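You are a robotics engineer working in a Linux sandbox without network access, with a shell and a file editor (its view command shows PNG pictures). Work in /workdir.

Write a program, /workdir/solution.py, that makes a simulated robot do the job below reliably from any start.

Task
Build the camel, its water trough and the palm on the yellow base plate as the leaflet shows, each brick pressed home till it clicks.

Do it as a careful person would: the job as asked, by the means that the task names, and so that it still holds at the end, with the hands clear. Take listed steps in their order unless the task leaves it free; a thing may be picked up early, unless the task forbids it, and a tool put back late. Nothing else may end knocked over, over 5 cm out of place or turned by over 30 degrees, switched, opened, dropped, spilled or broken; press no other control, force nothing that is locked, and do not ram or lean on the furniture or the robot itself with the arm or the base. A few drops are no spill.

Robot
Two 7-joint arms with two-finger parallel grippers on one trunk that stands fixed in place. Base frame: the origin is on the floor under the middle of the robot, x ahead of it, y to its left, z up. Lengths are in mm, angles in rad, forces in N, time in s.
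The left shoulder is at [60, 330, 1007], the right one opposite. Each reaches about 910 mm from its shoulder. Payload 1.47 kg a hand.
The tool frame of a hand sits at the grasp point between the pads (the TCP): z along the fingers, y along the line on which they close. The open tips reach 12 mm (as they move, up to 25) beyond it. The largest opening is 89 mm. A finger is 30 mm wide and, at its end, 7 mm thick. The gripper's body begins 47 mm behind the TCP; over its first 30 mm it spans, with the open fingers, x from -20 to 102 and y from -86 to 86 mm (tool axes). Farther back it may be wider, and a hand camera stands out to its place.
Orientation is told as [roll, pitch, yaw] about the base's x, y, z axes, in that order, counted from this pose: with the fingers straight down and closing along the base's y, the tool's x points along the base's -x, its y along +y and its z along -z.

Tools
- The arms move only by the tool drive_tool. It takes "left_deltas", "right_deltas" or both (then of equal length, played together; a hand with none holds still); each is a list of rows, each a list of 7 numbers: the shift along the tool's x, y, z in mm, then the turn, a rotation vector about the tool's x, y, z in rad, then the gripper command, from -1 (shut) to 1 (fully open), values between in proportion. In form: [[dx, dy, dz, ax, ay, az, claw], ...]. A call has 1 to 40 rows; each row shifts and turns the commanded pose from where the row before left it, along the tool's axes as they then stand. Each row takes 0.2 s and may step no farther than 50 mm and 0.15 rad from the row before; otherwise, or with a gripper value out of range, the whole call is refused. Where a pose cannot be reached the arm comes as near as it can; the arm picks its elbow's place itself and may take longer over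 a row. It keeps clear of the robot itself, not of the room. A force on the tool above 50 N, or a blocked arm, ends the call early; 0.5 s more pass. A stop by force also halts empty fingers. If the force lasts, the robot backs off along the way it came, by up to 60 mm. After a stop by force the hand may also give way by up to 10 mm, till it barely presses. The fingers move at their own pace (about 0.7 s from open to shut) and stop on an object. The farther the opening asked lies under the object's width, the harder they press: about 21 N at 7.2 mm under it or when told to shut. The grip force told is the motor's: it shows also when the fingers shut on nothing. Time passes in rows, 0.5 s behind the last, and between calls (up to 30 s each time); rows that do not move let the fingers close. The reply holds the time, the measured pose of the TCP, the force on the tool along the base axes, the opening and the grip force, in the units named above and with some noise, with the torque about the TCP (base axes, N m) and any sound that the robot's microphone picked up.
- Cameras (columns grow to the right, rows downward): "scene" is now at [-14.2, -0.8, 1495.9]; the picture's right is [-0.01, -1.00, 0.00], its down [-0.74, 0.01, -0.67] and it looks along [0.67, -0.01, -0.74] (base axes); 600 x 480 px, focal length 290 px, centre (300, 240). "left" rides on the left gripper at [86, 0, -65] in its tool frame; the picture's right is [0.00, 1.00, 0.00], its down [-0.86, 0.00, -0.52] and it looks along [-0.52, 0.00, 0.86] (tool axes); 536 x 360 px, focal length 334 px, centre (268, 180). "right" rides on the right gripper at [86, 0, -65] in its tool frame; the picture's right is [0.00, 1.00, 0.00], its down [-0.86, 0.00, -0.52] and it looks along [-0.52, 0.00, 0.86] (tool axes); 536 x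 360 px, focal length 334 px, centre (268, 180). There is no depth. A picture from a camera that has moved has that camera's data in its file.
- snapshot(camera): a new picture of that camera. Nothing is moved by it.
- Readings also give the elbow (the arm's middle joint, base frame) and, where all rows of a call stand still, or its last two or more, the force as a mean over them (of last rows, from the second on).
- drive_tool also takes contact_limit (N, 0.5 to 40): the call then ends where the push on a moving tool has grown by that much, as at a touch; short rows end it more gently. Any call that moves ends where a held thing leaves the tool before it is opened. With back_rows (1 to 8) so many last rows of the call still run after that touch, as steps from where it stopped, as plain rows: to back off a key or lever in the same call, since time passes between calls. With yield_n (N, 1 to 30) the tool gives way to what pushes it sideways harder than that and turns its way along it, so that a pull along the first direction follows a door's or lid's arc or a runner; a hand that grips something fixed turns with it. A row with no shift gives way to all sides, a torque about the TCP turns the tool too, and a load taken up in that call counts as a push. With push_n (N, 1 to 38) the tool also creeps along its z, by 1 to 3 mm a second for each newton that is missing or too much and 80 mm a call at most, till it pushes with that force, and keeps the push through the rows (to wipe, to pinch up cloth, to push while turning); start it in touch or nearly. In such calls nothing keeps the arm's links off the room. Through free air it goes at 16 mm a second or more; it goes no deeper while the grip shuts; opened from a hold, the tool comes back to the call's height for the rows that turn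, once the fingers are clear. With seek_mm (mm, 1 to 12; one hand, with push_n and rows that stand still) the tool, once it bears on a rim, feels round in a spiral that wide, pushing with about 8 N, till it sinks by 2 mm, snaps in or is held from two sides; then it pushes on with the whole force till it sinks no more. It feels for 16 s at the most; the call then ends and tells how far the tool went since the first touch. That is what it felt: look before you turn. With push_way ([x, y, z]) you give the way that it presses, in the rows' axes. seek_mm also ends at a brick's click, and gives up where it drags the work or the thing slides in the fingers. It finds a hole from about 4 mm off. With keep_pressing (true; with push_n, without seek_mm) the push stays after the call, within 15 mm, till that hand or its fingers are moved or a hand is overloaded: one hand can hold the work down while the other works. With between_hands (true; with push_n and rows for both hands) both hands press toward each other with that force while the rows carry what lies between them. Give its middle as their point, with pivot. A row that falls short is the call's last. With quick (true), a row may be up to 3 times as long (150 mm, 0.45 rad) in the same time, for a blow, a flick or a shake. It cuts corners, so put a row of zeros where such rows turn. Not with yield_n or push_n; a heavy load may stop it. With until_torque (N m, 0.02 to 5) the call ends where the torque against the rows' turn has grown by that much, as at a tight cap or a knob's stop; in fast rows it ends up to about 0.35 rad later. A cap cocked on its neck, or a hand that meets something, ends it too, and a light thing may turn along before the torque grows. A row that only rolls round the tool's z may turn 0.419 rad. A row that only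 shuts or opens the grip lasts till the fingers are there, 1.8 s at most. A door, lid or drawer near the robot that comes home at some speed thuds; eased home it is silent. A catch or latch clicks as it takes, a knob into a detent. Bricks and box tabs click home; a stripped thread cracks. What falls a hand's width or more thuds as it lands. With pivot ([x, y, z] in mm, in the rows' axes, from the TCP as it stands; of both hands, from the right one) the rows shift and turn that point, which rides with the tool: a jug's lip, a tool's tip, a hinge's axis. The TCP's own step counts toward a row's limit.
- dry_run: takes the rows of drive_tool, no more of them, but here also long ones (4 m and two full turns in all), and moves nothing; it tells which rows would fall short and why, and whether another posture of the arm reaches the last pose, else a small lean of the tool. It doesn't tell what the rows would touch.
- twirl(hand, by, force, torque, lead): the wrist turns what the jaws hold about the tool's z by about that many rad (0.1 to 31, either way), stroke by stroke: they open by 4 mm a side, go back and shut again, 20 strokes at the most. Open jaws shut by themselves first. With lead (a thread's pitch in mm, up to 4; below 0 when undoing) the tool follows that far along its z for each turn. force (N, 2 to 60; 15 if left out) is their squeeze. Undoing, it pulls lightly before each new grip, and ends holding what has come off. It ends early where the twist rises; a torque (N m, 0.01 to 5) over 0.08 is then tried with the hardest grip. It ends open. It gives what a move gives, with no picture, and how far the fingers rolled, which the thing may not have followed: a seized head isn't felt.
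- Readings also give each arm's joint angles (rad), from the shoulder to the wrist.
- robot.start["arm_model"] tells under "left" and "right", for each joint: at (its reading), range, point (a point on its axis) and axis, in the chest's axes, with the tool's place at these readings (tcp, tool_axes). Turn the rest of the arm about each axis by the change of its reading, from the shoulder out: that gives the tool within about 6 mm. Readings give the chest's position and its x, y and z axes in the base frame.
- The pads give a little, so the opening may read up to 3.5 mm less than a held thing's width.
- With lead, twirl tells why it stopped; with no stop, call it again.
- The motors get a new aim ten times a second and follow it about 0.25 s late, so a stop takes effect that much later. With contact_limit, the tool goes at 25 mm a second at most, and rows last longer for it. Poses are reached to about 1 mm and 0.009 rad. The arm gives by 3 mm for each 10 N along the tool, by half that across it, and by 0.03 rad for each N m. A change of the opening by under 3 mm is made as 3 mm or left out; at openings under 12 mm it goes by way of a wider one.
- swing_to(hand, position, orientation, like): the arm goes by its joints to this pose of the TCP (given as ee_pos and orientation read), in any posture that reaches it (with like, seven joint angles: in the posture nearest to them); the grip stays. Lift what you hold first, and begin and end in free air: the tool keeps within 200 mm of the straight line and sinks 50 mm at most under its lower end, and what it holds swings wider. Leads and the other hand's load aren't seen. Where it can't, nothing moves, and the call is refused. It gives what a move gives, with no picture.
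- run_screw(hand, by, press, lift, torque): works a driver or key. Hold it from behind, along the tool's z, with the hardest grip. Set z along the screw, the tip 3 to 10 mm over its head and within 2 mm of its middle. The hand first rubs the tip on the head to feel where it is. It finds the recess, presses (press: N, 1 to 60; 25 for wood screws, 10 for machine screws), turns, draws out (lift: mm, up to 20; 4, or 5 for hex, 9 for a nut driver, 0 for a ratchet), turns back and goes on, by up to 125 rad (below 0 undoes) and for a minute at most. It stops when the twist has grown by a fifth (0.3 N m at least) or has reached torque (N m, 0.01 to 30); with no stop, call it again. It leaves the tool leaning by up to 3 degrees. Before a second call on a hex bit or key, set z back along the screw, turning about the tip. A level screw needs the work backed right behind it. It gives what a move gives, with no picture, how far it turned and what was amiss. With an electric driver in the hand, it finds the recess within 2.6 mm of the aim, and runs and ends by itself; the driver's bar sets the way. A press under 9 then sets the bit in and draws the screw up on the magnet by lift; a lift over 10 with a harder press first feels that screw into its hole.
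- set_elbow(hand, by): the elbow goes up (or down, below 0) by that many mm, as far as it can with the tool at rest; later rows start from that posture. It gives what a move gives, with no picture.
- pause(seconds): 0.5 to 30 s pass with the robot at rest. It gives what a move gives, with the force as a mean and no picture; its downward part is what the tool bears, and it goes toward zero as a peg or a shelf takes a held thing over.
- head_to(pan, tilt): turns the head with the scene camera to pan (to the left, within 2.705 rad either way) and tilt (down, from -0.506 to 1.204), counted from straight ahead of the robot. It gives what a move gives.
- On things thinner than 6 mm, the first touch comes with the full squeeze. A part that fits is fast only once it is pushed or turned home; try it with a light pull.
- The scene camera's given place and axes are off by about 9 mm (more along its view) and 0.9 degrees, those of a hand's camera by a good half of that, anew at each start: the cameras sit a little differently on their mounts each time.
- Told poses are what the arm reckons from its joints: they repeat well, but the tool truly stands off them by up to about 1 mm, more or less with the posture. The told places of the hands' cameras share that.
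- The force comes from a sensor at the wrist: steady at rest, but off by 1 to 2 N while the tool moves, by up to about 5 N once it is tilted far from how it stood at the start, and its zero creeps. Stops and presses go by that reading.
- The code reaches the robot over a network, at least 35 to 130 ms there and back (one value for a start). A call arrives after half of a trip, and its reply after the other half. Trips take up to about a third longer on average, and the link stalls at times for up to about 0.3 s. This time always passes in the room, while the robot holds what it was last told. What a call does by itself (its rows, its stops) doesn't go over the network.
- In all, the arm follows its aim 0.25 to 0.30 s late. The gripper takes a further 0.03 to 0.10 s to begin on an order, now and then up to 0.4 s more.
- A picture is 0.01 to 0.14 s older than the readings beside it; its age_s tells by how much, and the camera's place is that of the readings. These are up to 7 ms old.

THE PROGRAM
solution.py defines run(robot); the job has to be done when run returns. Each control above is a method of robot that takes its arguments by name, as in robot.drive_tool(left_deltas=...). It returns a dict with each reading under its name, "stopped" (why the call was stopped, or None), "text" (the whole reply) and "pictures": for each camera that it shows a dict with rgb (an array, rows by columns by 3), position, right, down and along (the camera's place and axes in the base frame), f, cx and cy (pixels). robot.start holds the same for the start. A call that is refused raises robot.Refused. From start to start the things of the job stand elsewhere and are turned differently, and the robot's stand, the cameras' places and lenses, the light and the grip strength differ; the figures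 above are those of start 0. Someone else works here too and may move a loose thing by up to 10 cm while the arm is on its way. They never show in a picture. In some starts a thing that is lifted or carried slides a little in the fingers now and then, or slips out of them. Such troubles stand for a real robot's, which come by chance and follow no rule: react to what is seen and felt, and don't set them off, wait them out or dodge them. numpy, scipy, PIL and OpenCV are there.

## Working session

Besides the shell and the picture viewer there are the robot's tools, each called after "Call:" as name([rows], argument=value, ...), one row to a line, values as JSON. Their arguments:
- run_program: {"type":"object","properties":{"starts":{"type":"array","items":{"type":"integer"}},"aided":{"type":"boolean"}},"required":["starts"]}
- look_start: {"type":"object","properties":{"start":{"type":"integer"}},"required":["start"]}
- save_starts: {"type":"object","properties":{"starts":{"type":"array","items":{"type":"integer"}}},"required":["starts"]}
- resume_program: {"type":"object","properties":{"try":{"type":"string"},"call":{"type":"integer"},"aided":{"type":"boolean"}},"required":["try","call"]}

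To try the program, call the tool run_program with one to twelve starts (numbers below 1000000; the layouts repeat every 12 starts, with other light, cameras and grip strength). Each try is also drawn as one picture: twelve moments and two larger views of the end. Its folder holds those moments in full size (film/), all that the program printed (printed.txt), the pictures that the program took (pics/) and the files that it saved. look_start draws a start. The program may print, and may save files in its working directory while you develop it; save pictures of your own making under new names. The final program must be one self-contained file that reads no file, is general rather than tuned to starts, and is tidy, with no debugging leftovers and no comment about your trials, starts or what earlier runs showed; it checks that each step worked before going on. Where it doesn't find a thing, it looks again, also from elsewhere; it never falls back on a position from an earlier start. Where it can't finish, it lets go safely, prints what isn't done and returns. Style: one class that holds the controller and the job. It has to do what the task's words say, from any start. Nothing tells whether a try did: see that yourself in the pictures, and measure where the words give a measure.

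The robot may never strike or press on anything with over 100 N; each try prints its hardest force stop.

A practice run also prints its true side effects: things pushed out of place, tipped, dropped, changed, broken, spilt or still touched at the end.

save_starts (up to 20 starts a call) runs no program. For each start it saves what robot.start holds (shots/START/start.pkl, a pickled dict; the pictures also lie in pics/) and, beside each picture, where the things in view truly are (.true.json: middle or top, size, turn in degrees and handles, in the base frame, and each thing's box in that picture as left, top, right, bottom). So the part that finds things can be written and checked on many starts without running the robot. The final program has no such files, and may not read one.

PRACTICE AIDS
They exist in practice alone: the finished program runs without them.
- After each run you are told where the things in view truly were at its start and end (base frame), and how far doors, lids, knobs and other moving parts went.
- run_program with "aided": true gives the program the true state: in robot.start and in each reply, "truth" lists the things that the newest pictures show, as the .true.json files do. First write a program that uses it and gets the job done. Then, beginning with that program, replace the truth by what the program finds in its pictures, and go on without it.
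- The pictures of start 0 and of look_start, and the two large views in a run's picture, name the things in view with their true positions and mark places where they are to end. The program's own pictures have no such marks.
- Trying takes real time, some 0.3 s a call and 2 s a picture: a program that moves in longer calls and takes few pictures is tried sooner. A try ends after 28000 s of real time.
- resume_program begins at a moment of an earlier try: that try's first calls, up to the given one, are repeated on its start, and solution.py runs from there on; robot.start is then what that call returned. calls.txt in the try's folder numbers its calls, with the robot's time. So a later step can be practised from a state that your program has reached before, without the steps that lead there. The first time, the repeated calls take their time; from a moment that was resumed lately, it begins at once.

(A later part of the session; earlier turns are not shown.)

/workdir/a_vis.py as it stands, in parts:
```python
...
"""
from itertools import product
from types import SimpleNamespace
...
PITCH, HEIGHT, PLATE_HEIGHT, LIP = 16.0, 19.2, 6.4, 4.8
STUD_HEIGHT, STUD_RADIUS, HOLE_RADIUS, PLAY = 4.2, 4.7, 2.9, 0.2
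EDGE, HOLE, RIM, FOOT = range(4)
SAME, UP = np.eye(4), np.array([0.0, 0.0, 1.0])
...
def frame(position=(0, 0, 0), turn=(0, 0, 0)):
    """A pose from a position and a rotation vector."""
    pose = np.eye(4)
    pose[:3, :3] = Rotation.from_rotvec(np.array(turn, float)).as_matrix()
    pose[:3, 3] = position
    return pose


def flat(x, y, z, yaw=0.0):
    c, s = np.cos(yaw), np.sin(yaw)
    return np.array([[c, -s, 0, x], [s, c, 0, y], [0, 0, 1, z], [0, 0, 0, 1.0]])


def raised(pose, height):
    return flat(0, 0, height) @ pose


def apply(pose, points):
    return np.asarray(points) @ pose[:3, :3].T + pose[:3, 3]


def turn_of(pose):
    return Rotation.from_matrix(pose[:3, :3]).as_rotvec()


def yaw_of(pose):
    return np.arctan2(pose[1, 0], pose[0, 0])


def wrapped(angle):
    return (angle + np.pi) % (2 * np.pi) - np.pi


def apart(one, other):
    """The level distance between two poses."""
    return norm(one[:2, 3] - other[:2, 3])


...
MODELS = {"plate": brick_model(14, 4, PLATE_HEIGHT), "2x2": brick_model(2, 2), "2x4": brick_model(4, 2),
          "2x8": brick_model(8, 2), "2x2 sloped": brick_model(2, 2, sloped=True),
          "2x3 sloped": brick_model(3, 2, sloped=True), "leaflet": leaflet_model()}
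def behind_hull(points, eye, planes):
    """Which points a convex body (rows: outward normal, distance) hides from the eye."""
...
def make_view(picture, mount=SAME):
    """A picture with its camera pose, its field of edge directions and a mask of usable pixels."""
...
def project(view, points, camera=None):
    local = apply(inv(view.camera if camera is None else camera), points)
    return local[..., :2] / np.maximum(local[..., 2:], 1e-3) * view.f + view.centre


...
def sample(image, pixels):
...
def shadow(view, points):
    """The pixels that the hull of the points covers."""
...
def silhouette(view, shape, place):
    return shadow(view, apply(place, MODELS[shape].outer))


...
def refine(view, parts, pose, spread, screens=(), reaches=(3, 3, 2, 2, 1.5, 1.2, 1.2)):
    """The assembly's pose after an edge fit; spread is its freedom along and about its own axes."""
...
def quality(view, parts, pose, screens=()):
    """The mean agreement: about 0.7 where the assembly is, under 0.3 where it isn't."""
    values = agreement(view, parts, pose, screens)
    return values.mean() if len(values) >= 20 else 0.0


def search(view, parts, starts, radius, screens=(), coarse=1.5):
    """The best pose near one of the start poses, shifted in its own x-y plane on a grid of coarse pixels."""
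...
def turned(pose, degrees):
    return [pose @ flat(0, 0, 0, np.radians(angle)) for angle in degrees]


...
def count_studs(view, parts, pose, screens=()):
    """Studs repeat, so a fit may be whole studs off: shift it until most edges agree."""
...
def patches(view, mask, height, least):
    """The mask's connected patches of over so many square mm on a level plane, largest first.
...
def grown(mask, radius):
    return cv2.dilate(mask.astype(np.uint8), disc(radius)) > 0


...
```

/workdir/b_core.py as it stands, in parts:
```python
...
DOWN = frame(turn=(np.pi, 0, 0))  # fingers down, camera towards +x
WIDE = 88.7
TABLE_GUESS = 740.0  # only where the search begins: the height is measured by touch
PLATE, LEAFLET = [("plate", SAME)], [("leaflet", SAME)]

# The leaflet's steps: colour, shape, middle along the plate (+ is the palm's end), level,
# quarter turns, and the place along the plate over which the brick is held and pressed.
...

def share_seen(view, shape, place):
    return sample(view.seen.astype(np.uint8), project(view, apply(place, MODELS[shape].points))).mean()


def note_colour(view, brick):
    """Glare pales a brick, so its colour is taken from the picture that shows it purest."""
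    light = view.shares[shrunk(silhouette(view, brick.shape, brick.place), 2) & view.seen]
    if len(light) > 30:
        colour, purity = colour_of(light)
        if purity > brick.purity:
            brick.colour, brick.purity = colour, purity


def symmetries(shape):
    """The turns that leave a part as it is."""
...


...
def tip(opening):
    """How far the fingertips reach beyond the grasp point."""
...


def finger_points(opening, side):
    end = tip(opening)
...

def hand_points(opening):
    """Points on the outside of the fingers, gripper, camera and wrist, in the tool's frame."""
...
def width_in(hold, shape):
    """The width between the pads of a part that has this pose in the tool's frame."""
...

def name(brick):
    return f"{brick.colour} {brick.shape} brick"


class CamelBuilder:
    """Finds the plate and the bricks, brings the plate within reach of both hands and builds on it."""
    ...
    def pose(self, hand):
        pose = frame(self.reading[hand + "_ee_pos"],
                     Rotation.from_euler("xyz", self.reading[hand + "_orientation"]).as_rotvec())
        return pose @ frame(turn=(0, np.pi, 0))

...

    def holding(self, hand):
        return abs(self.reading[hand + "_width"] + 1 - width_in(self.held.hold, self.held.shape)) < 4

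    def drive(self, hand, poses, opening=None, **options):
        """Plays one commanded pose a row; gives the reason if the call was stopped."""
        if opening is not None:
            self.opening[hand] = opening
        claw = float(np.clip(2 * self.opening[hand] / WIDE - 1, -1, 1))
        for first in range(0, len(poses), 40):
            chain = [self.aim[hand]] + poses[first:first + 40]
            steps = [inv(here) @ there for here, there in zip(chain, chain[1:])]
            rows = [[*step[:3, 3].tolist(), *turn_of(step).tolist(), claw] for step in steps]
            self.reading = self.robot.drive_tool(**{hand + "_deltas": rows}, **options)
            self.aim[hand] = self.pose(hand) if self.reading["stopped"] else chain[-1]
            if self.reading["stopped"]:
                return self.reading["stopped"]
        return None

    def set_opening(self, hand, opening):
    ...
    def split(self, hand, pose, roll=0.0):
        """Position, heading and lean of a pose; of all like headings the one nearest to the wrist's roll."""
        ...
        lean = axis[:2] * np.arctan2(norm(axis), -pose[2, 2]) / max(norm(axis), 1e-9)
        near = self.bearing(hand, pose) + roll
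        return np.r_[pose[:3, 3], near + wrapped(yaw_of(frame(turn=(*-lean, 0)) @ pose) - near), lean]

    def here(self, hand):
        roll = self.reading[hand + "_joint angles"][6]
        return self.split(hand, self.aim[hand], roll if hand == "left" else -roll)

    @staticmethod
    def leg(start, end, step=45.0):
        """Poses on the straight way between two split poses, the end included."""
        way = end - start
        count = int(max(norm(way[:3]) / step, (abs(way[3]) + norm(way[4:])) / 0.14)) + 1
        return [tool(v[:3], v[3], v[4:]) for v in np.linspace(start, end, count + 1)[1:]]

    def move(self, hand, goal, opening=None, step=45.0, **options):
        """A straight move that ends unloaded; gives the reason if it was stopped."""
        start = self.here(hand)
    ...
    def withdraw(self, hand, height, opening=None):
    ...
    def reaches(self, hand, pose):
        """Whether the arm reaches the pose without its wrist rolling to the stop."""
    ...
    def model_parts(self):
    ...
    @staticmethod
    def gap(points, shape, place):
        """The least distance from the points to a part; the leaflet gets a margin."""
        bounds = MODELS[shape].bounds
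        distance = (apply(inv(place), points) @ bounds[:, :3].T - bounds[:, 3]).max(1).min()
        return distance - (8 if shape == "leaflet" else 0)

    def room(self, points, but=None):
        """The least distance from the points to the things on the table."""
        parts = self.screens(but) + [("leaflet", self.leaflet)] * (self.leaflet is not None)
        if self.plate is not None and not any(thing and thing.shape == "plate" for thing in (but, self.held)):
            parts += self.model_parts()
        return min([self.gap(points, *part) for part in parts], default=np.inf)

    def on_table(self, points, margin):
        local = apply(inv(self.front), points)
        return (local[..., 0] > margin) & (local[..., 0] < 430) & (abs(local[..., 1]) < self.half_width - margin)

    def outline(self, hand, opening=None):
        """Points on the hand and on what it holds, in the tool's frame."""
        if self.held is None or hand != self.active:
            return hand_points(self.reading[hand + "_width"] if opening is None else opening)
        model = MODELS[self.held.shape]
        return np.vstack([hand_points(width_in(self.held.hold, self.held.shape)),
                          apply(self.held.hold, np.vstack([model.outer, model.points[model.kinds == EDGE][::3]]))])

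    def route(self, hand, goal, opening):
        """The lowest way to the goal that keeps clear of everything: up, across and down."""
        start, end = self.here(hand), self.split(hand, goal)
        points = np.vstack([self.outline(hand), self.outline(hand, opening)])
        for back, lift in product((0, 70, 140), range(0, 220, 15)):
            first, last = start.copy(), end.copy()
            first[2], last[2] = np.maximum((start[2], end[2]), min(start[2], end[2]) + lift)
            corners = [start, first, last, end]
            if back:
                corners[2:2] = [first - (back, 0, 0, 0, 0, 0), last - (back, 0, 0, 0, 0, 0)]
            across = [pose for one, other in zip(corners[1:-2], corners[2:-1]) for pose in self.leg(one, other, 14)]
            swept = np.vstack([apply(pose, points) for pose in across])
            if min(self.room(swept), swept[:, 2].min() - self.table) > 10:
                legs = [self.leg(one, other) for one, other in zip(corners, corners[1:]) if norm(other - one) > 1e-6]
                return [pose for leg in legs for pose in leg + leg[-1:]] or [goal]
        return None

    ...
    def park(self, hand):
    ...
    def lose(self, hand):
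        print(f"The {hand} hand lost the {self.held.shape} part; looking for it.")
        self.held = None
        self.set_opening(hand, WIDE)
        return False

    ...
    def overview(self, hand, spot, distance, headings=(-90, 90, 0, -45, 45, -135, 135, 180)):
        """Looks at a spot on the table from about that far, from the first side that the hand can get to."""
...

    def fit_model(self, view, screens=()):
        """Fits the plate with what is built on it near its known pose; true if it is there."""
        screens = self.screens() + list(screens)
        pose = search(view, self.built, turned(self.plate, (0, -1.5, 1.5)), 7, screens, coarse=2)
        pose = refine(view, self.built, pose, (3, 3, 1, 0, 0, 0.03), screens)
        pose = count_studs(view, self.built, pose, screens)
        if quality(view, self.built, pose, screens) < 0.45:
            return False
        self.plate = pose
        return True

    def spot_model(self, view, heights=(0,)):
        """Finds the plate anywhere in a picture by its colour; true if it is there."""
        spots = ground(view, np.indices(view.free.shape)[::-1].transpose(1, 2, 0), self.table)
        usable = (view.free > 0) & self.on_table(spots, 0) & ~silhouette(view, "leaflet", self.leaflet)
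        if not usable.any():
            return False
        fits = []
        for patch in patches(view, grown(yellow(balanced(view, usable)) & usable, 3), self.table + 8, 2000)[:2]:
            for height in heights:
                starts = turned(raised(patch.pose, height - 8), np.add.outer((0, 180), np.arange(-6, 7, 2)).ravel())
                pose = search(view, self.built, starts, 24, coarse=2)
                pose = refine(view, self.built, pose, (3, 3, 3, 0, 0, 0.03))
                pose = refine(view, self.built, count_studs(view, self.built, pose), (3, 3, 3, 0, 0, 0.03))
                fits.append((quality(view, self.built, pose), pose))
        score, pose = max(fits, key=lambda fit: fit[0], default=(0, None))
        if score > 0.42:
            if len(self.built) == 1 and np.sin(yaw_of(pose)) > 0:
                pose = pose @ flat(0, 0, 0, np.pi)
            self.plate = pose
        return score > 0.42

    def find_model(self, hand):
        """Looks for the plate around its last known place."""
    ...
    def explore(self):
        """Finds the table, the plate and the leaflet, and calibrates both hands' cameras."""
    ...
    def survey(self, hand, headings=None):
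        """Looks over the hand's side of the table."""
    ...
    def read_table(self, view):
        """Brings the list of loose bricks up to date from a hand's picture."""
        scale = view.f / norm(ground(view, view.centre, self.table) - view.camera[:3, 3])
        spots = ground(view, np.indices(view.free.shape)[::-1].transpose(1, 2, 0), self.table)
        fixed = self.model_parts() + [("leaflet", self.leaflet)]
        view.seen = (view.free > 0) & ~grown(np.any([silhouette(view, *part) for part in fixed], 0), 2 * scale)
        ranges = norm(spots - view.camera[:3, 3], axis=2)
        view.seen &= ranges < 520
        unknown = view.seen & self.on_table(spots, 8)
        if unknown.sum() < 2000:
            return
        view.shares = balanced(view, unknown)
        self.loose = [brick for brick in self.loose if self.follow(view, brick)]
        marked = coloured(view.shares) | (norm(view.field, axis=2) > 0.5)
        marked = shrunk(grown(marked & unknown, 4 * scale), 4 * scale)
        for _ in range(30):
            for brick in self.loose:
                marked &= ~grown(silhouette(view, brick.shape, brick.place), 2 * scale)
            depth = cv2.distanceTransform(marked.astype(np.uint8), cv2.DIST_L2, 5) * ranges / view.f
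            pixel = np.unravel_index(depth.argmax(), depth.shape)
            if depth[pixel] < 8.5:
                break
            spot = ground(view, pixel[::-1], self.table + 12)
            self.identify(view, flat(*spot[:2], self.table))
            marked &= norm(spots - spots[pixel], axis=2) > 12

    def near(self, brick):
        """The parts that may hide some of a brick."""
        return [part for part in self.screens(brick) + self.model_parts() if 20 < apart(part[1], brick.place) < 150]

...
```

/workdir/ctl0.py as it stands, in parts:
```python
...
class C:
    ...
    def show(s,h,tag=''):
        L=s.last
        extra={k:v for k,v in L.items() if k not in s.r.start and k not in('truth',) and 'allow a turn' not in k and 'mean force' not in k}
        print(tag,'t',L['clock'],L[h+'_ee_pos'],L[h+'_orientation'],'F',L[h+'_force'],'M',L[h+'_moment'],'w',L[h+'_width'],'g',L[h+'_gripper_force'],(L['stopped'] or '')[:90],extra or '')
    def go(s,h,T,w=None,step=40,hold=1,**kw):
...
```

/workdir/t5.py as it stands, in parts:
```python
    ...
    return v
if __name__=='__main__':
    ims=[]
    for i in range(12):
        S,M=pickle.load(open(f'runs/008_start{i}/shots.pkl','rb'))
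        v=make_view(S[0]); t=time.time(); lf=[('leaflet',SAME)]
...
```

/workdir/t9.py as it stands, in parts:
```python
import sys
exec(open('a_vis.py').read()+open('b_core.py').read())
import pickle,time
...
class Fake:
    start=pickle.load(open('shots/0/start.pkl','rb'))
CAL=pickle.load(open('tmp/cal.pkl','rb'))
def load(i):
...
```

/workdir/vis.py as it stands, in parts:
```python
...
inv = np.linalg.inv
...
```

```bash
cd /workdir && python - <<'EOF'
s=open('b_core.py').read()
old=s[s.index("# The leaflet's steps:"):s.index("def share_seen(")]
new='''SPARE = 8.0  # how much wider than a brick the fingers open

# The leaflet's steps: colour, shape, middle along the plate (+ is the palm's end), level,
# quarter turns, and the place along the plate over which the brick is held and pressed.
STEPS = [SimpleNamespace(colour=colour, shape=shape, held_at=held_at,
                         place=flat(along, 0, PLATE_HEIGHT + level * HEIGHT, quarters * np.pi / 2))
         for colour, shape, along, level, quarters, held_at in (
             ("brown", "2x2", -80, 0, 0, -80), ("brown", "2x2", -16, 0, 0, -16), ("blue", "2x2", 48, 0, 0, 48),
             ("orange", "2x2", -80, 1, 0, -80), ("orange", "2x2", -16, 1, 0, -16),
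             ("orange", "2x8", -32, 2, 0, -48),
             ("orange", "2x2 sloped", -80, 3, 2, -78), ("red", "2x2", -48, 3, 0, -47),
             ("orange", "2x2 sloped", -16, 3, 0, -15),
             ("white", "2x2", -48, 4, 0, -48), ("orange", "2x2", 16, 3, 0, 17),
             ("orange", "2x2", 16, 4, 0, 16), ("orange", "2x3 sloped", 24, 5, 0, 16),
             ("brown", "2x2", 96, 0, 0, 96), ("brown", "2x2", 96, 1, 0, 96),
             ("brown", "2x2", 96, 2, 0, 96), ("brown", "2x2", 96, 3, 0, 96),
             ("green", "2x4", 96, 4, 1, 96), ("green", "2x4", 96, 5, 0, 96), ("green", "2x2", 96, 6, 0, 96))]
FINISHED = PLATE + [(step.shape, step.place) for step in STEPS]


'''
s=s.replace('[("leaflet", SAME)]\n\n'+old,'[("leaflet", SAME)]\n'+new)
# gap as module function
old=s[s.index("    @staticmethod\n    def gap("):s.index("    def room(")]
s=s.replace(old,'')
s=s.replace('self.gap(','gap(')
s=s.replace('''def name(brick):''','''def gap(points, shape, place):
    """The least distance from the points to a part; the leaflet gets a margin."""
    bounds = MODELS[shape].bounds
    distance = (apply(inv(place), points) @ bounds[:, :3].T - bounds[:, 3]).max(1).min()
    return distance - (8 if shape == "leaflet" else 0)


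def body_points(shape, place):
    model = MODELS[shape]
    return apply(place, np.vstack([model.outer, model.points[model.kinds == EDGE][::3]]))


@cache
def pressing_poses(number):
    """The tool's poses on the plate that can press home the brick of a step."""
    step, poses = STEPS[number], []
    for heading in (0, 180) if "sloped" in step.shape else (0, 180, 90, -90):
        for height in (29, 33):
            pose = flat(step.held_at, 0, step.place[2, 3] + height, np.radians(heading)) @ DOWN
            width = width_in(inv(pose) @ step.place, step.shape)
            points = apply(pose, hand_points(min(width + SPARE, WIDE)))
            if width < 70 and min(gap(points, *part) for part in FINISHED[:number + 1]) > 2.5:
                poses.append(pose)
                break
    return poses


@cache
def moving_grips(shape):
    """Ways to take a standing brick just to move it: the tool's pose on it and the pose the pads give it."""
    grips = []
    for roll, pitch, quarter in product((0, 8, -8), (0, 10, -10, 20, -20, 30, -30), range(4)):
        along, across = np.roll(MODELS[shape].half, quarter)
        lip = quarter % 2 and "sloped" in shape
        if across < 35 and not (lip and roll):
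            for shift in (0, -40, 40) if along > 60 else (0,):
                poses = []
                for lean in (roll, 0):
                    pose = frame(turn=(0, -np.radians(pitch), 0)) @ frame(turn=(np.radians(lean), 0, 0)) @ DOWN
                    lowest = apply(pose, hand_points(2 * across + lean / 2)[:70])[:, 2].min()
                    x, y, _ = apply(pose, (-8 * np.sign(pitch), 0, tip(2 * across) - 6))
                    floor = 1.2 if lip else 4 if pitch == roll == 0 else 2.5
                    poses.append(flat(0, 0, 0, quarter * np.pi / 2) @ flat(shift - x, -y, floor - lowest) @ pose)
                grips.append((abs(pitch) + 5 * abs(roll) + 25 * lip + abs(shift) / 3, *poses))
    return [grip[1:] for grip in sorted(grips, key=lambda grip: grip[0])]


def name(brick):''')
old=s[s.index("        model = MODELS[self.held.shape]\n        return np.vstack([hand_points(width_in"):s.index("    def route(")]
s=s.replace(old,'''        hold, shape = self.held.hold, self.held.shape
        return np.vstack([hand_points(width_in(hold, shape)), body_points(shape, hold)])

''')
open('b_core.py','w').write(s)
s=open('a_vis.py').read()
s=s.replace("from itertools import product","from functools import cache\nfrom itertools import product")
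open('a_vis.py','w').write(s)
EOF
sed -n '/^HANDS/,/^def share_seen/p' b_core.py | head -12
```

```text
HANDS = ("right", "left")
DOWN = frame(turn=(np.pi, 0, 0))  # fingers down, camera towards +x
WIDE = 88.7
TABLE_GUESS = 740.0  # only where the search begins: the height is measured by touch
PLATE, LEAFLET = [("plate", SAME)], [("leaflet", SAME)]
SPARE = 8.0  # how much wider than a brick the fingers open

# The leaflet's steps: colour, shape, middle along the plate (+ is the palm's end), level,
# quarter turns, and the place along the plate over which the brick is held and pressed.
STEPS = [SimpleNamespace(colour=colour, shape=shape, held_at=held_at,
                         place=flat(along, 0, PLATE_HEIGHT + level * HEIGHT, quarters * np.pi / 2))
         for colour, shape, along, level, quarters, held_at in (
```

```bash
cd /workdir && python - <<'EOF'
s=open('b_core.py').read()
def rep(a,b,n=1):
    global s
    assert s.count(a)>=1,a
    s=s.replace(a,b)
def between(a,b,new):
    global s
    i=s.index(a); j=s.index(b,i); s=s[:i]+new+s[j:]
rep("hand_points(2 * across + lean / 2)[:70])[:, 2].min()","np.vstack([finger_points(2 * across + abs(lean), side) for side in (1, -1)]))[:, 2].min()")
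between("def share_seen(","def note_colour",'''def share_seen(view, shape, place):
    """The share of a part that is in the picture and not behind the fingers or what stands fixed."""
    points = apply(place, MODELS[shape].points)
    seen = (sample(view.free, project(view, points)) > 0) & (norm(points - view.camera[:3, 3], axis=1) < 520)
    for other, pose in view.fixed:
        seen &= ~behind_hull(apply(inv(pose), points), apply(inv(pose), view.camera[:3, 3]), MODELS[other].bounds)
    return seen.mean()


''')
rep("SPARE = 8.0  # how much wider than a brick the fingers open\n","SPARE = 8.0  # how much wider than a brick the fingers open\nBACK = flat(0, 0, -45)  # from a grip to the pose that looks at it\n")
between("    def holding(self, hand):","    def drive(",'''    def holding(self, hand):
        return abs(self.reading[hand + "_width"] + 1 - width_in(self.held.hold, self.held.shape)) < 4

''')
between("    def room(self","    def on_table(",'''    def carried(self):
        return [(self.held.shape, self.pose(self.active) @ self.held.hold)] if self.held else []

    def room(self, points, but=None, model=True):
        """The least distance from the points to the things on the table."""
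        parts = self.screens(but) + [("leaflet", self.leaflet)] * (self.leaflet is not None)
        if model and self.plate is not None:
            parts += self.model_parts()
        low = points[points[:, 2] < max(self.table + 60, points[:, 2].min() + 1)]
        return min([gap(low if (shape, place) in () or (place[2, 3] < self.table + 8 and shape != "leaflet") else points,
                        shape, place) for shape, place in parts], default=np.inf)

'''.replace("(shape, place) in () or (place[2, 3] < self.table + 8 and shape != \"leaflet\")","place[2, 3] < self.table + 8 and shape != \"leaflet\""))
rep('''        fixed = self.model_parts() + [("leaflet", self.leaflet)]
        view.seen = (view.free > 0) & ~grown(np.any([silhouette(view, *part) for part in fixed], 0), 2 * scale)''','''        view.fixed = self.model_parts() + self.carried() + [("leaflet", self.leaflet)]
        view.seen = (view.free > 0) & ~grown(np.any([silhouette(view, *part) for part in view.fixed], 0), 2 * scale)''')
rep('''        return [part for part in self.screens(brick) + self.model_parts() if 20 < apart(part[1], brick.place) < 150]''',
'''        parts = self.screens(brick) + self.model_parts()
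        return [part for part in parts if 20 < apart(part[1], brick.place) < 150] + self.carried()''')
between("    def fit_model(self","    def spot_model(",'''    def fit_model(self, view):
        """Fits the plate with what is built on it near its known pose; true if it is there."""
        screens = self.screens() + self.carried()
        start = flat(*self.plate[:2, 3], self.table, yaw_of(self.plate))
        pose = search(view, self.built, turned(start, (0, -1.5, 1.5)), 7, screens, coarse=2)
        pose = count_studs(view, self.built, refine(view, self.built, pose, (3, 3, 1, 0, 0, 0.03), screens), screens)
        pose = refine(view, self.built, pose, (3, 3, 1, 0.002, 0.002, 0.03), screens, (1.5, 1.2, 1.2))
        if quality(view, self.built, pose, screens) < 0.45:
            return False
        self.plate = pose
        return True

    def fit_hold(self, view):
        """Fits how the held brick sits between the pads, where it may have slid; true if it is seen there."""
        pads = view.tool @ frame((0, 0, 15), (np.pi / 2, 0, 0))
        parts = [(self.held.shape, inv(pads) @ view.tool @ self.held.hold)]
        fits = [refine(view, parts, pads, (1, 0.3, 0.3, 0.005, 0.005, 0.01))]
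        fits.append(search(view, parts, turned(pads, range(-30, 31, 3)), 14, coarse=2))
        fits[1] = refine(view, parts, fits[1], (3, 3, 0.3, 0.005, 0.005, 0.05))
        scores = [quality(view, parts, pose) for pose in fits]
        slid = scores[1] > scores[0] + 0.015
        self.held.hold = inv(view.tool) @ fits[slid] @ parts[0][1]
        return scores[slid] > 0.4

'''.replace("slid = scores[1] > scores[0] + 0.015","slid = int(scores[1] > scores[0] + 0.015)"))
rep('''        fits = []
        for patch in patches(view, grown(yellow''','''        fits, screens = [], self.carried()
        for patch in patches(view, grown(yellow''')
rep('''                pose = search(view, self.built, starts, 24, coarse=2)
                pose = refine(view, self.built, pose, (3, 3, 3, 0, 0, 0.03))
                pose = refine(view, self.built, count_studs(view, self.built, pose), (3, 3, 3, 0, 0, 0.03))
                fits.append((quality(view, self.built, pose), pose))''','''                pose = search(view, self.built, starts, 24, screens, coarse=2)
                pose = refine(view, self.built, pose, (3, 3, 3, 0, 0, 0.03), screens)
                pose = count_studs(view, self.built, pose, screens)
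                pose = refine(view, self.built, pose, (3, 3, 3, 0, 0, 0.03), screens)
                fits.append((quality(view, self.built, pose, screens), pose))''')
rep('''        print(f"The {hand} hand lost the {self.held.shape} part; looking for it.")
        self.held = None
        self.set_opening(hand, WIDE)
        return False''','''        """Looks for a brick that has left the hand; always false."""
        print(f"The {name(self.held)} has slipped out of the {hand} hand; looking for it.")
        self.held = None
        view = self.overview(hand, self.pose(hand)[:2, 3], 330)
        if view is not None:
            self.fit_model(view)
            self.read_table(view)
        return False''')
open('b_core.py','w').write(s)
EOF
cat > c_job.py <<'EOF'

    # ------------------------------------------------------------ taking and putting down

    def forget(self, brick):
        self.loose = [other for other in self.loose if other is not brick]

    def clearance(self, hand, pose, width, brick=None):
        """The room that the open hand has at a grip and on its way in; negative out of reach."""
        if not (self.reaches(hand, pose) and self.reaches(hand, pose @ BACK)):
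            return -1.0
        points = hand_points(width + SPARE)
        return self.room(np.vstack([apply(pose, points), apply(pose @ BACK, points)]), brick)

    def pick(self, hand, brick, grip, hold):
        """Takes a loose brick after a close look at it; true if it is in the hand."""
        width, wanted = width_in(hold, brick.shape), name(brick)
        for _ in range(3):
            planned = brick.place
            if not self.travel(hand, planned @ grip @ BACK, width + SPARE):
                return False
            self.read_table(self.look(hand))
            if not any(brick is other for other in self.loose) or name(brick) != wanted:
                return False
            if self.clearance(hand, brick.place @ grip, width, brick) < 1.5:
                return False
            if apart(planned, brick.place) < 5 and norm(turn_of(inv(planned) @ brick.place)) < 0.15:
                break
        pose = brick.place @ grip
        self.forget(brick)
        self.move(hand, pose @ flat(0, 0, -32))
        if not self.move(hand, pose, contact_limit=5):
            brick.hold = hold.copy()
            brick.hold[::2, 3] = (inv(self.pose(hand)) @ brick.place)[::2, 3]
            self.held = brick
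            self.set_opening(hand, 0)
            if not self.holding(hand):
                self.held = None
                self.set_opening(hand, max(width, self.reading[hand + "_width"]) + SPARE)
        self.move(hand, raised(self.pose(hand), 4), step=4)
        self.move(hand, pose @ BACK, step=20)
        if self.held is None:
            self.read_table(self.look(hand))
            return False
        return self.holding(hand) or self.lose(hand)

    def let_go(self, hand):
        """Opens the hand a little and draws it back; gives the brick, with its place."""
        brick, self.held = self.held, None
        brick.place, brick.distance = self.pose(hand) @ brick.hold, np.inf
        self.set_opening(hand, min(width_in(brick.hold, brick.shape) + SPARE, WIDE))
        self.aim[hand] = self.pose(hand)
        for _ in range(2):
            if not self.move(hand, self.pose(hand) @ BACK, step=15):
                break
        return brick

    def free_place(self, hand, brick, hold):
        """The nearest place to set a brick down from which it can be taken straight to the model."""
        spots = apply(self.front, [(x, y, 0) for x in range(45, 300, 15) for y in range(-520, 521, 15)])
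        others = self.screens(brick) + [("plate", place) for place in self.plate_way()]
        step = next(number for number, step in reversed(list(enumerate(STEPS))) if name(step) == name(brick))
        for margin, spot in product((26, 16), sorted(spots, key=lambda spot: norm(spot - brick.place[:3, 3]))):
            if any(gap(spot[None] + UP, shape, place) < margin + 16 + 25 * (shape == "plate") for shape, place in others):
                continue
            for place in turned(flat(*spot, yaw_of(brick.place)), (0, 45, -45, 90, -90, 135, -135, 180)):
                points, pose = body_points(brick.shape, place), place @ inv(hold)
                moved = SimpleNamespace(shape=brick.shape, place=place)
                if (self.reaches(hand, pose) and self.on_table(points, 22).all()
                        and min(gap(points, *part) - 25 * (part[0] == "plate") for part in others) > margin
                        and self.clearance(hand, pose, width_in(hold, brick.shape), brick) > 6
                        and any(way.cost < 20 for way in self.ways(moved, step, brick, self.site))):
                    return place
        return None

    def put_down(self, hand):
        """Sets the held brick down on a free place of the table."""
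        brick = self.held
        for _ in range(4):
            place = self.free_place(hand, brick, brick.hold)
            if place is None or not self.travel(hand, place @ inv(brick.hold) @ BACK):
                break
            view = self.look(hand)
            self.fit_hold(view)
            self.read_table(view)
            pose = place @ inv(brick.hold)
            if self.room(apply(pose, self.outline(hand))) < 5:
                continue
            self.move(hand, raised(pose, 10), step=15, contact_limit=5)
            self.move(hand, raised(pose, -4), step=2, contact_limit=2.5)
            if not self.holding(hand):
                self.lose(hand)
                return
            if self.pose(hand)[2, 3] < pose[2, 3] + 6:
                self.let_go(hand)
                brick.place = flat(*brick.place[:2, 3], self.table, yaw_of(brick.place))
                self.loose.append(brick)
                return
            self.withdraw(hand, 45)

    def shift(self, brick):
        """Moves a brick to a free place; false if no hand can take it."""
        for least, (grip, aligned), hand in product((5, 2), moving_grips(brick.shape), self.nearest_hands(brick.place)):
            hold = inv(aligned)
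            if (self.clearance(hand, brick.place @ grip, width_in(hold, brick.shape), brick) > least
                    and self.free_place(hand, brick, hold) is not None):
                if self.pick(hand, brick, grip, hold):
                    self.put_down(hand)
                return True
        return False

    def nearest_hands(self, place):
        return sorted(HANDS, key=lambda hand: norm(place[:3, 3] - self.shoulder[hand]))

    # ------------------------------------------------------------ the working place

    def workable(self, plate):
        """Whether both hands can press home all bricks that are left with the plate there."""
        return self.on_table(body_points("plate", plate), 5).all() and all(
            any(self.reaches(hand, plate @ pose) and gap(apply(plate @ pose, hand_points(50)), "leaflet", self.leaflet) > 5
                for pose in pressing_poses(number))
            for hand in HANDS for number in range(len(self.built) - 1, len(STEPS)))

    def plate_way(self, site=None):
        """The plate's poses on the straight way from where it is to the working place."""
        site = self.site if site is None else site
        start = np.r_[self.plate[:2, 3], self.table, yaw_of(self.plate)]
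        way = np.r_[site[:2, 3] - start[:2], 0, wrapped(yaw_of(site) - start[3])]
        count = int(max(norm(way[:2]), 110 * abs(way[3])) / 8) + 1
        return [flat(*(start + share * way)) for share in np.linspace(0, 1, count + 1)[1:]]

    def blockers(self, site):
        way = self.plate_way(site)
        points = {id(brick): body_points(brick.shape, brick.place) for brick in self.loose}
        return [brick for brick in self.loose if gap(points[id(brick)], "plate", site) < 16
                or min(gap(points[id(brick)], "plate", place) for place in way) < 6]

    def choose_site(self):
        """A working place near the table's edge, between the shoulders, with few bricks in the way."""
        middle = np.mean([self.shoulder[hand][1] for hand in HANDS]) - self.front[1, 3]
        sites = [self.front @ flat(x, middle + y, 0, side * np.pi / 2) for side in (-1, 1)
                 for x, y in product((85, 100, 70, 55), (15, 30, 0, 45, -15))]
        sites = [site for site in sites if abs(wrapped(yaw_of(site) - yaw_of(self.plate))) < 2 and self.workable(site)]
        if not sites:
            raise RuntimeError("there is no place for the plate that both hands reach")
        return min(sites, key=lambda site: len(self.blockers(site)))

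    def plate_grips(self):
        """Tool poses on the plate to slide it by, with the width they grip: its own edges, or a brick on it."""
        width = 2 * MODELS["plate"].half[1]
        grips = [(flat(x, 0, tip(width) + 1, yaw) @ DOWN, width) for x in (0, 40, -40, 80, -80, 96, -96) for yaw in (0, np.pi)]
        grips = [(grip, width, 18) for grip, width in grips]
        for number in range(len(self.built) - 1):
            step = STEPS[number]
            grips += [(pose, width_in(inv(pose) @ step.place, step.shape), SPARE) for pose in pressing_poses(number)]
        return [(grip, width, spare) for grip, width, spare in grips
                if all(gap(apply(grip, hand_points(width + spare)), *part) > 2 for part in self.built)]

    def bring_plate(self):
        """Slides the plate, with all that is on it, to the working place."""
        for (grip, width, spare), hand in product(self.plate_grips(), HANDS):
            poses = [place @ grip for place in [self.plate] + self.plate_way()]
            points = hand_points(width + spare)
            if all(self.reaches(hand, pose) and self.room(apply(pose, points), model=False) > 3 for pose in poses):
                break
        else:
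            raise RuntimeError("no hand can take the plate")
        planned = self.plate
        if not self.travel(hand, planned @ grip @ BACK, width + spare):
            return
        view = self.look(hand)
        if not self.fit_model(view):
            self.read_table(self.find_model(hand))
            return
        self.read_table(view)
        if self.blockers(self.site):
            return
        pose = flat(*self.plate[:2, 3], self.table, yaw_of(self.plate)) @ grip
        self.move(hand, raised(pose, 25))
        if not self.move(hand, pose, contact_limit=5) or self.pose(hand)[2, 3] < pose[2, 3] + 2:
            self.set_opening(hand, 0)
            if abs(self.reading[hand + "_width"] + 1 - width) < 4:
                way = [raised(place @ grip, 2.5) for place in [self.plate] + self.plate_way()]
                self.drive(hand, way + [self.site @ grip], contact_limit=10)
                self.plate = self.pose(hand) @ inv(grip)
            self.set_opening(hand, width + spare)
        self.withdraw(hand, 45)
        if not self.fit_model(self.look(hand)):
            self.find_model(hand)

    # ------------------------------------------------------------ building

    def ways(self, brick, number, but=None, plate=None):
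        """The ways to take a loose brick and press it home in one go, each with a cost."""
        step, plate = STEPS[number], self.plate if plate is None else plate
        for hand, (rank, pose), turn in product(HANDS, enumerate(pressing_poses(number)), symmetries(step.shape)):
            seat = step.place @ turn
            grip = inv(seat) @ pose
            if self.reaches(hand, plate @ pose):
                room = self.clearance(hand, brick.place @ grip, width_in(inv(grip), step.shape), but or brick)
                if room > 2 and gap(apply(plate @ pose, hand_points(50)), "leaflet", self.leaflet) > 5:
                    roll = self.split(hand, brick.place @ grip)[3] - self.split(hand, plate @ pose)[3]
                    yield SimpleNamespace(hand=hand, brick=brick, grip=grip, seat=seat,
                                          cost=6 * rank + 4 * max(7 - room, 0) + 2 * abs(roll))

    def sits_well(self, hand, way):
        """Whether the brick, as it now sits in the hand, can still be pressed home."""
        slid = self.held.hold @ way.grip
        pose = way.seat @ inv(self.held.hold)
        points = apply(pose, hand_points(width_in(self.held.hold, self.held.shape) + SPARE))
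        return (norm(turn_of(slid)) < 0.06 and abs(slid[0, 3]) < 3.5 and self.held.hold[2, 3] < 37
                and self.reaches(hand, self.plate @ pose) and min(gap(points, *part) for part in self.built) > 1.2)

    def line_up(self, hand, way):
        """Brings the held brick just over its studs; false if that can't be done as things stand."""
        top = max(place[2, 3] for _, place in self.built) + HEIGHT + STUD_HEIGHT - way.seat[2, 3]
        height = max(top + 12, 18) if apart(self.pose(hand), self.plate @ way.seat) > 25 else 18
        for _ in range(6):
            goal = self.plate @ flat(2.5, 0, height) @ way.seat @ inv(self.held.hold)
            if apart(goal, self.pose(hand)) > 8:
                if not self.travel(hand, goal):
                    return False
            elif self.move(hand, goal, contact_limit=5):
                if not self.holding(hand):
                    return self.lose(hand)
                self.withdraw(hand, 30)
            view = self.look(hand)
            if not self.fit_hold(view):
                return False
            if not self.fit_model(view):
                self.read_table(self.find_model(hand))
                height = max(top + 12, 18)
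                continue
            if not self.sits_well(hand, way):
                return False
            miss = inv(self.plate @ flat(2.5, 0, 18) @ way.seat) @ view.tool @ self.held.hold
            if norm(miss[:2, 3]) < 1.5 and abs(miss[2, 3]) < 4:
                return True
            height = 18
        return False

    def press(self, hand, goal):
        """Lowers the held brick onto its studs and presses; tells whether it clicked, caught or sat on top."""
        error = np.zeros(3)
        for height in (11, 8, 5.5):
            pose = flat(*-error) @ raised(goal, height)
            self.drive(hand, [pose])
            error = (self.pose(hand) - pose)[:3, 3]
        rest = self.force(hand)
        bearing = self.bearing(hand, goal)
        inward, sideways, touched = -np.array([np.cos(bearing), np.sin(bearing), 0]), np.zeros(3), None
        for height in (2.5, 0, -3, -6, -8.5, -11, -13, -15, -17, -19):
            stopped = self.drive(hand, [flat(*(0.3 * max(3 - height, 0) * inward + sideways - error)) @ raised(goal, height)])
            force, level = self.force(hand) - rest, self.pose(hand)[2, 3] - goal[2, 3]
            if "click" in self.reading.get("heard", ""):
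                return "clicked"
            if touched is None and force[2] > 1.5:
                touched = level
            if stopped or force[2] > 18:
                break
            sideways += 0.5 * force * (1, 1, 0)
        return "caught" if touched is not None and touched - level > 0.6 else "on top"

    def ease_off(self, hand, goal):
        """Takes the load off the hand where it stands."""
        self.drive(hand, [flat(*(self.pose(hand) - goal)[:3, 3]) @ goal])

    def standing_proud(self, hand, step):
        """Looks at a step's brick on the model; gives how high it stands over its seat, or None if it isn't there."""
        view = self.look(hand)
        screens = [(step.shape, self.plate @ step.place)]
        self.loose.append(SimpleNamespace(shape=step.shape, place=screens[0][1]))
        found = self.fit_model(view)
        self.loose.pop()
        if not found:
            return None
        parts, seat = [(step.shape, SAME)], self.plate @ step.place
        fits = [refine(view, parts, raised(seat, height), (0.5, 0.5, 1.5, 0.02, 0.02, 0.02), self.model_parts())
                for height in (0, 3.5)]
        score, pose = max(((quality(view, parts, pose, self.model_parts()), pose) for pose in fits), key=lambda fit: fit[0])
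        return apply(inv(seat) @ pose, MODELS[step.shape].studs)[:, 2].max() - HEIGHT if score > 0.4 else None

    def press_from_above(self, hand, step, pose):
        """Presses on a brick's studs with the fingers together; true at the click."""
        goal = self.plate @ flat(*pose[:2, 3], step.place[2, 3] + HEIGHT + STUD_HEIGHT + tip(9), yaw_of(pose)) @ DOWN
        self.move(hand, raised(goal, 15), 9)
        self.move(hand, goal, step=3, contact_limit=3)
        start, rest = self.aim[hand], self.force(hand)
        bearing = self.bearing(hand, goal)
        inward, sideways, clicked = -np.array([np.cos(bearing), np.sin(bearing), 0]), np.zeros(3), False
        for depth in range(4, 41, 4):
            stopped = self.drive(hand, [flat(*(0.3 * depth * inward + sideways)) @ raised(start, -depth)])
            force, clicked = self.force(hand) - rest, "click" in self.reading.get("heard", "")
            if stopped or clicked or force[2] > 35:
                break
            sideways += 0.5 * force * (1, 1, 0)
        self.ease_off(hand, goal)
        self.move(hand, self.plate @ pose @ BACK, step=15)
        return clicked

    def fit_brick(self, hand, way, step):
        """Presses the held brick home; true if it is."""
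        for nudge in ((0, 0), (0, 0), (0.5, 0), (-0.5, 0), (0, 0.5), (0, -0.5)):
            if not self.line_up(hand, way):
                return False
            goal = self.plate @ flat(*nudge, 0) @ way.seat @ inv(self.held.hold)
            result = self.press(hand, goal)
            self.ease_off(hand, goal)
            if result != "on top":
                break
            self.withdraw(hand, 14)
        else:
            return False
        brick = self.let_go(hand)
        for _ in range(2):
            proud = self.standing_proud(hand, step)
            if proud is not None and proud < 1.5 and result == "clicked":
                return True
            if proud is not None and self.press_from_above(hand, step, way.seat @ way.grip):
                result = "clicked"
        raise RuntimeError(f"the {name(brick)} doesn't click home")

    def advance(self):
        """Does the next thing that brings the job on."""
        number = len(self.built) - 1
        step = STEPS[number]
        if self.held is not None:
            return self.put_down(self.active)
        self.site = self.plate if self.workable(self.plate) else self.choose_site()
        if any(self.shift(brick) for brick in self.blockers(self.site)):
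            return None
        if self.site is not self.plate:
            return self.bring_plate()
        bricks = [brick for brick in self.loose if name(brick) == name(step)]
        ways = [way for brick in bricks for way in self.ways(brick, number)]
        if ways:
            way = min(ways, key=lambda way: way.cost + 8 * (way.hand != self.active) + apart(way.brick.place, self.plate) / 20)
            if self.pick(way.hand, way.brick, way.grip, inv(way.grip)) and self.fit_brick(way.hand, way, step):
                self.built.append((step.shape, step.place))
        elif not any(self.shift(brick) for brick in bricks):
            neighbours = [other for other in self.loose for brick in bricks
                          if other is not brick and gap(body_points(brick.shape, brick.place), other.shape, other.place) < 22]
            if not any(self.shift(brick) for brick in neighbours):
                for hand in HANDS:
                    self.survey(hand, np.random.default_rng(self.tries).permutation((90, -90, 0, 45, -45)).tolist())
        return None

    def build(self):
        self.explore()
        for count in range(1, len(FINISHED)):
            for self.tries in range(14):
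                if len(self.built) == count:
                    self.advance()
            if len(self.built) == count:
                raise RuntimeError(f"the {name(STEPS[count - 1])} can't be put in place")

    def run(self):
        try:
            self.build()
            print("The camel, its trough and the palm are built.")
        except (RuntimeError, self.robot.Refused) as trouble:
            left = ", ".join(name(step) for step in STEPS[len(self.built) - 1:])
            print(f"Stopped because {trouble}. Not built: {left}.")
        if self.held is not None:
            self.put_down(self.active)
        if self.active is not None:
            self.park(self.active)


def run(robot):
    CamelBuilder(robot).run()
EOF
cat > dev.py <<'EOF'


# ================================================================ DEV WRAPPER
import pickle, time, traceback, copy, base64, builtins
np.set_printoptions(precision=2, suppress=True, linewidth=220)
LOG = []
def pr(T): return str(np.r_[T[:3, 3], np.degrees(Rotation.from_matrix(T[:3, :3]).as_euler('xyz'))].round(2).tolist()).replace(',', '')
def fmt(a):
    if isinstance(a, np.ndarray) and a.shape == (4, 4): return pr(a)
    if isinstance(a, SimpleNamespace):
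        if hasattr(a, 'grip'): return 'way(%s %s grip%s cost %.0f)' % (a.hand, fmt(a.brick), pr(a.grip), a.cost)
        if hasattr(a, 'colour'): return '<%s %s %s>' % (a.colour, a.shape, pr(a.place))
        return '<view>'
    if isinstance(a, float): return '%.2f' % a
    return str(a)[:100]
class Proxy:
    def __init__(s, robot): s.r, s.n, s.start, s.Refused, s.t, s.depth = robot, 0, robot.start, robot.Refused, robot.start['clock'], 0; s.f = open('log.txt', 'w'); s.ctx = None; s.truth = None
    def log(s, *a): s.f.write('%4d %6.1f %s%s\n' % (s.n, s.t, ' ' * s.depth, ' '.join(str(x) for x in a))); s.f.flush()
    def __getattr__(s, k):
        def call(**kw):
            r = getattr(s.r, k)(**kw); s.n += 1; s.t = r.get('clock', s.t)
            if r.get('truth'): s.truth = r['truth']
            if k == 'drive_tool':
                h = 'left' if 'left_deltas' in kw else 'right'; extra = ''
                if s.ctx is not None:
                    P = frame(r[h + '_ee_pos'], Rotation.from_euler('xyz', r[h + '_orientation']).as_rotvec()) @ frame(turn=(0, np.pi, 0))
                    extra = 'REL' + pr(inv(s.ctx) @ P)
                if extra or r['stopped'] or r.get('heard') or VERBOSE or 'out of reach' in r['text']:
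                    s.log('.', h[0], len(kw[h + '_deltas']), extra or r[h + '_ee_pos'], 'F', r[h + '_force'], 'M', r[h + '_moment'], 'w', r[h + '_width'], 'g', r[h + '_gripper_force'], r.get('heard', ''), (r['stopped'] or '')[:90], 'OUT OF REACH' * ('out of reach' in r['text']))
            return r
        return call
VERBOSE = False
KEEP = 'mount table front half_width plate site leaflet built loose active held opening'.split()
class Dev(CamelBuilder):
    shots = []; states = {}
    def state(s): return copy.deepcopy({k: getattr(s, k) for k in KEEP})
    def look(s, hand):
        v = super().look(hand); s.shots.append((s.robot.n, hand, v.tool, s.reading[hand + '_width'], s.state(), s.robot.truth)); s.robot.log('LOOK', hand, pr(v.tool)); return v
    def fit_model(s, view):
        ok = super().fit_model(view); s.robot.log('model', ok, pr(s.plate), 'q %.2f' % quality(view, s.built, s.plate, s.screens() + s.carried())); return ok
    def fit_hold(s, view):
        old = s.held.hold; ok = super().fit_hold(view); s.robot.log('hold', ok, s.held.hold[:3, 3], 'change', pr(s.held.hold @ inv(old)), 'q %.2f' % quality(view, [(s.held.shape, SAME)], view.tool @ s.held.hold)); return ok
    def read_table(s, view):
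        old = {id(b): (name(b), b) for b in s.loose}; t = time.time(); super().read_table(view)
        new = [fmt(b) for b in s.loose if id(b) not in old or old[id(b)][0] != name(b)]; gone = [fmt(b) for n, b in old.values() if not any(b is o for o in s.loose)]
        if new or gone or time.time() - t > 2: s.robot.log('table', len(s.loose), 'new', new, 'gone', gone, '%.1fs' % (time.time() - t))
    def press(s, hand, goal):
        s.robot.ctx = goal
        try: r = super().press(hand, goal)
        finally: s.robot.ctx = None
        if r == 'clicked' and PROBE:
            s.ease_off(hand, goal); keep = s.plate, s.held.hold; seat = inv(s.plate) @ goal @ s.held.hold; v = s.look(hand); s.fit_hold(v); s.fit_model(v)
            s.robot.log('PROBE', hand, 'tool-frame bias', pr(s.held.hold @ inv(s.plate @ seat) @ v.tool), 'seat-frame', pr(inv(s.plate @ seat) @ v.tool @ s.held.hold))
        return r
    def press_from_above(s, hand, step, pose):
        s.robot.ctx = s.plate @ pose
        try: return super().press_from_above(hand, step, pose)
        finally: s.robot.ctx = None
    def advance(s):
        s.states[s.robot.n] = s.state(); s.robot.log('== ADVANCE step', len(s.built), name(STEPS[len(s.built) - 1]), 'cpu %.0f' % time.process_time()); s.save(); return super().advance()
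    def save(s): pickle.dump((s.shots, s.states), open('dev.pkl', 'wb'))
def traced(n):
    inner = getattr(Dev, n)
    def f(s, *a, **k):
        s.robot.log('>', n, *[fmt(x) for x in a]); s.robot.depth += 1
        try: r = inner(s, *a, **k)
        finally: s.robot.depth -= 1
        if r is not None: s.robot.log('<', n, fmt(r))
        return r
    setattr(Dev, n, f)
for n in TRACE if 'TRACE' in dir() else 'calibrate feel_table survey pick put_down shift bring_plate line_up press standing_proud press_from_above lose find_model spot_model choose_site let_go'.split(): 
    if hasattr(Dev, n): traced(n)
_travel = Dev.travel
def travel(s, hand, goal, opening=None):
    ok = _travel(s, hand, goal, opening)
    if not ok: s.robot.log('TRAVEL FAILED', hand, pr(goal), 'at', pr(s.pose(hand)), s.reading[hand + '_joint angles'])
    return ok
Dev.travel = travel
PROBE = False; RESUME = None; STOP = 99
def run(robot):
    p = Proxy(robot); c = Dev(p)
    if RESUME:
        for k, v in pickle.loads(base64.b64decode(RESUME)).items(): setattr(c, k, v)
        c.explore = lambda: None
    adv = c.advance
    def advance():
        if len(c.built) > STOP: raise RuntimeError('dev stop')
        adv()
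    c.advance = advance
    try: c.run()
    except Exception: p.log(traceback.format_exc()); print(traceback.format_exc()[-600:])
    c.save(); print('built', len(c.built) - 1, 'calls', p.n, 'clock', p.t, 'cpu %.0f' % time.process_time())
EOF
cat > mk.sh <<'EOF'
#!/bin/bash
# mk.sh final | mk.sh dev ["PROBE=True; STOP=3"] [RUNDIR CALL]
cd /workdir
if [ "$1" = final ]; then cat a_vis.py b_core.py c_job.py > solution.py; else
cat a_vis.py b_core.py c_job.py dev.py > solution.py; echo "$2" >> solution.py
if [ -n "$3" ]; then python -c "
import pickle,base64
st=pickle.load(open('$3/dev.pkl','rb'))[1][$4]
print('RESUME=%r'%base64.b64encode(pickle.dumps(st)))" >> solution.py; fi; fi
python -c "import solution" && wc -l solution.py
EOF
chmod +x mk.sh; ./mk.sh dev "PROBE=True"
cat > t11.py <<'EOF'
import sys
exec(open('a_vis.py').read()+open('b_core.py').read()+open('c_job.py').read())
import pickle,time
from t5 import pr,draw,mont
class Fake:
    start=pickle.load(open('shots/0/start.pkl','rb'))
CAL=pickle.load(open('tmp/cal.pkl','rb'))
import os
def load(i):
    S,M=pickle.load(open(f'runs/008_start{i}/shots.pkl','rb'))
    c=CamelBuilder(Fake); c.mount,c.plate,c.leaflet=CAL[i]
    c.front,c.half_width=flat(512,0,740),600
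    def view(k):
        p=S[k]; v=make_view(p,c.mount[p['cam']]); v.tool=p['tool']
        for side in (1,-1): v.free[grown(shadow(v,apply(v.tool,finger_points(p['width'],side))),2)]=0
        return v
    f=f'tmp/loose{i}.pkl'
    if os.path.exists(f): c.loose=pickle.load(open(f,'rb'))
    else:
        for k in (1,2,8,9,3,10): c.read_table(view(k))
        for b in c.loose:
            if b.place[1,3]>400 and b.colour in('red','white'): b.colour='brown'
        pickle.dump(c.loose,open(f,'wb'))
    return c
if __name__=='__main__':
  for n in range(20): print(n,[(round(np.degrees(yaw_of(p))),round(p[2,3]-STEPS[n].place[2,3])) for p in pressing_poses(n)])
  for i in eval(sys.argv[1]):
    c=load(i); log=[]; t=time.time()
    def pick(hand,brick,grip,hold):
        c.forget(brick); brick.hold=hold; c.held=brick; c.active=hand; log.append(hand[0]); c.lastgrip=grip; return True
    def put_down(hand):
        b=c.held; p=c.free_place(hand,b,b.hold); log.append(f"[{name(b)} {pr(b.place)[[0,1,5]]} lean {pr(c.lastgrip@DOWN)[3:]} ->{pr(p)[[0,1,5]]}]"); b.place=p; c.loose.append(b); c.held=None
    def fit_brick(hand,way,step): c.held=None; log.append(str(round(np.degrees(yaw_of(way.seat@way.grip))))); return True
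    def travel(hand,goal,o=None):
        log.append(f"PLATE {hand} {pr(inv(c.plate)@goal)[[0,5]]} {pr(c.site)[[0,1,5]]}"); c.plate=c.site; return False
    c.pick,c.put_down,c.fit_brick,c.travel,c.explore,c.survey=pick,put_down,fit_brick,travel,lambda:None,lambda *a:log.append('SURVEY')
    try: c.build()
    except RuntimeError as e: log.append(str(e))
    print(i,' '.join(log),round(time.time()-t,1),flush=True)
EOF
(python t11.py "range(0,6)" > tmp/o1.txt 2>&1 &) ; time python t11.py "range(6,12)" > tmp/o2.txt 2>&1; sleep 15; cat tmp/o1.txt; tail -n +21 tmp/o2.txt
```

```text
1440 solution.py
0 [(0, 33), (180, 33), (90, 33), (-90, 33)]
1 [(0, 33), (180, 33), (90, 33), (-90, 33)]
2 [(0, 33), (180, 33), (90, 33), (-90, 33)]
3 [(0, 29), (180, 29), (90, 29), (-90, 29)]
4 [(0, 29), (180, 29), (90, 29), (-90, 29)]
5 [(0, 29), (180, 29)]
6 [(0, 29), (180, 29)]
7 [(0, 29), (180, 29)]
8 [(0, 29), (180, 29)]
9 [(0, 29), (180, 29), (90, 33), (-90, 33)]
10 [(0, 29), (180, 29)]
11 [(0, 29), (180, 29), (90, 29), (-90, 29)]
12 [(0, 29), (180, 29)]
13 [(0, 33)]
14 [(0, 29)]
15 [(0, 29), (90, 29), (-90, 29)]
16 [(0, 29), (180, 29), (90, 29), (-90, 29)]
17 [(0, 29), (180, 29), (90, 29), (-90, 29)]
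18 [(0, 33), (180, 33), (90, 29), (-90, 29)]
19 [(0, 29), (180, 29), (90, 33), (-90, 33)]
0 r [brown 2x2 brick [ 597.9 -106.5    0.7] lean [-0.  0.  0.] ->[ 737.  -205.     0.7]] PLATE right [-0.  0.] [597.   14.9 -90. ] r 0 r 0 r 0 r 0 r 0 l 0 l 0 l 0 r [orange 2x2 sloped brick [ 800.8 -175.5  -69.5] lean [  8. -10.   0.] ->[ 752.  -175.   -69.5]] r 0 r 0 l 0 l [orange 2x2 brick [758.4 144.5  72.5] lean [  0. -10. -90.] ->[752.  140.   72.5]] l 0 r 0 r 0 l 0 l 0 l 0 l 0 r [green 2x4 brick [ 777.8 -315.3   85.6] lean [ -0.   0. -90.] ->[ 767.  -310.    85.6]] r 0 r 0 7.9
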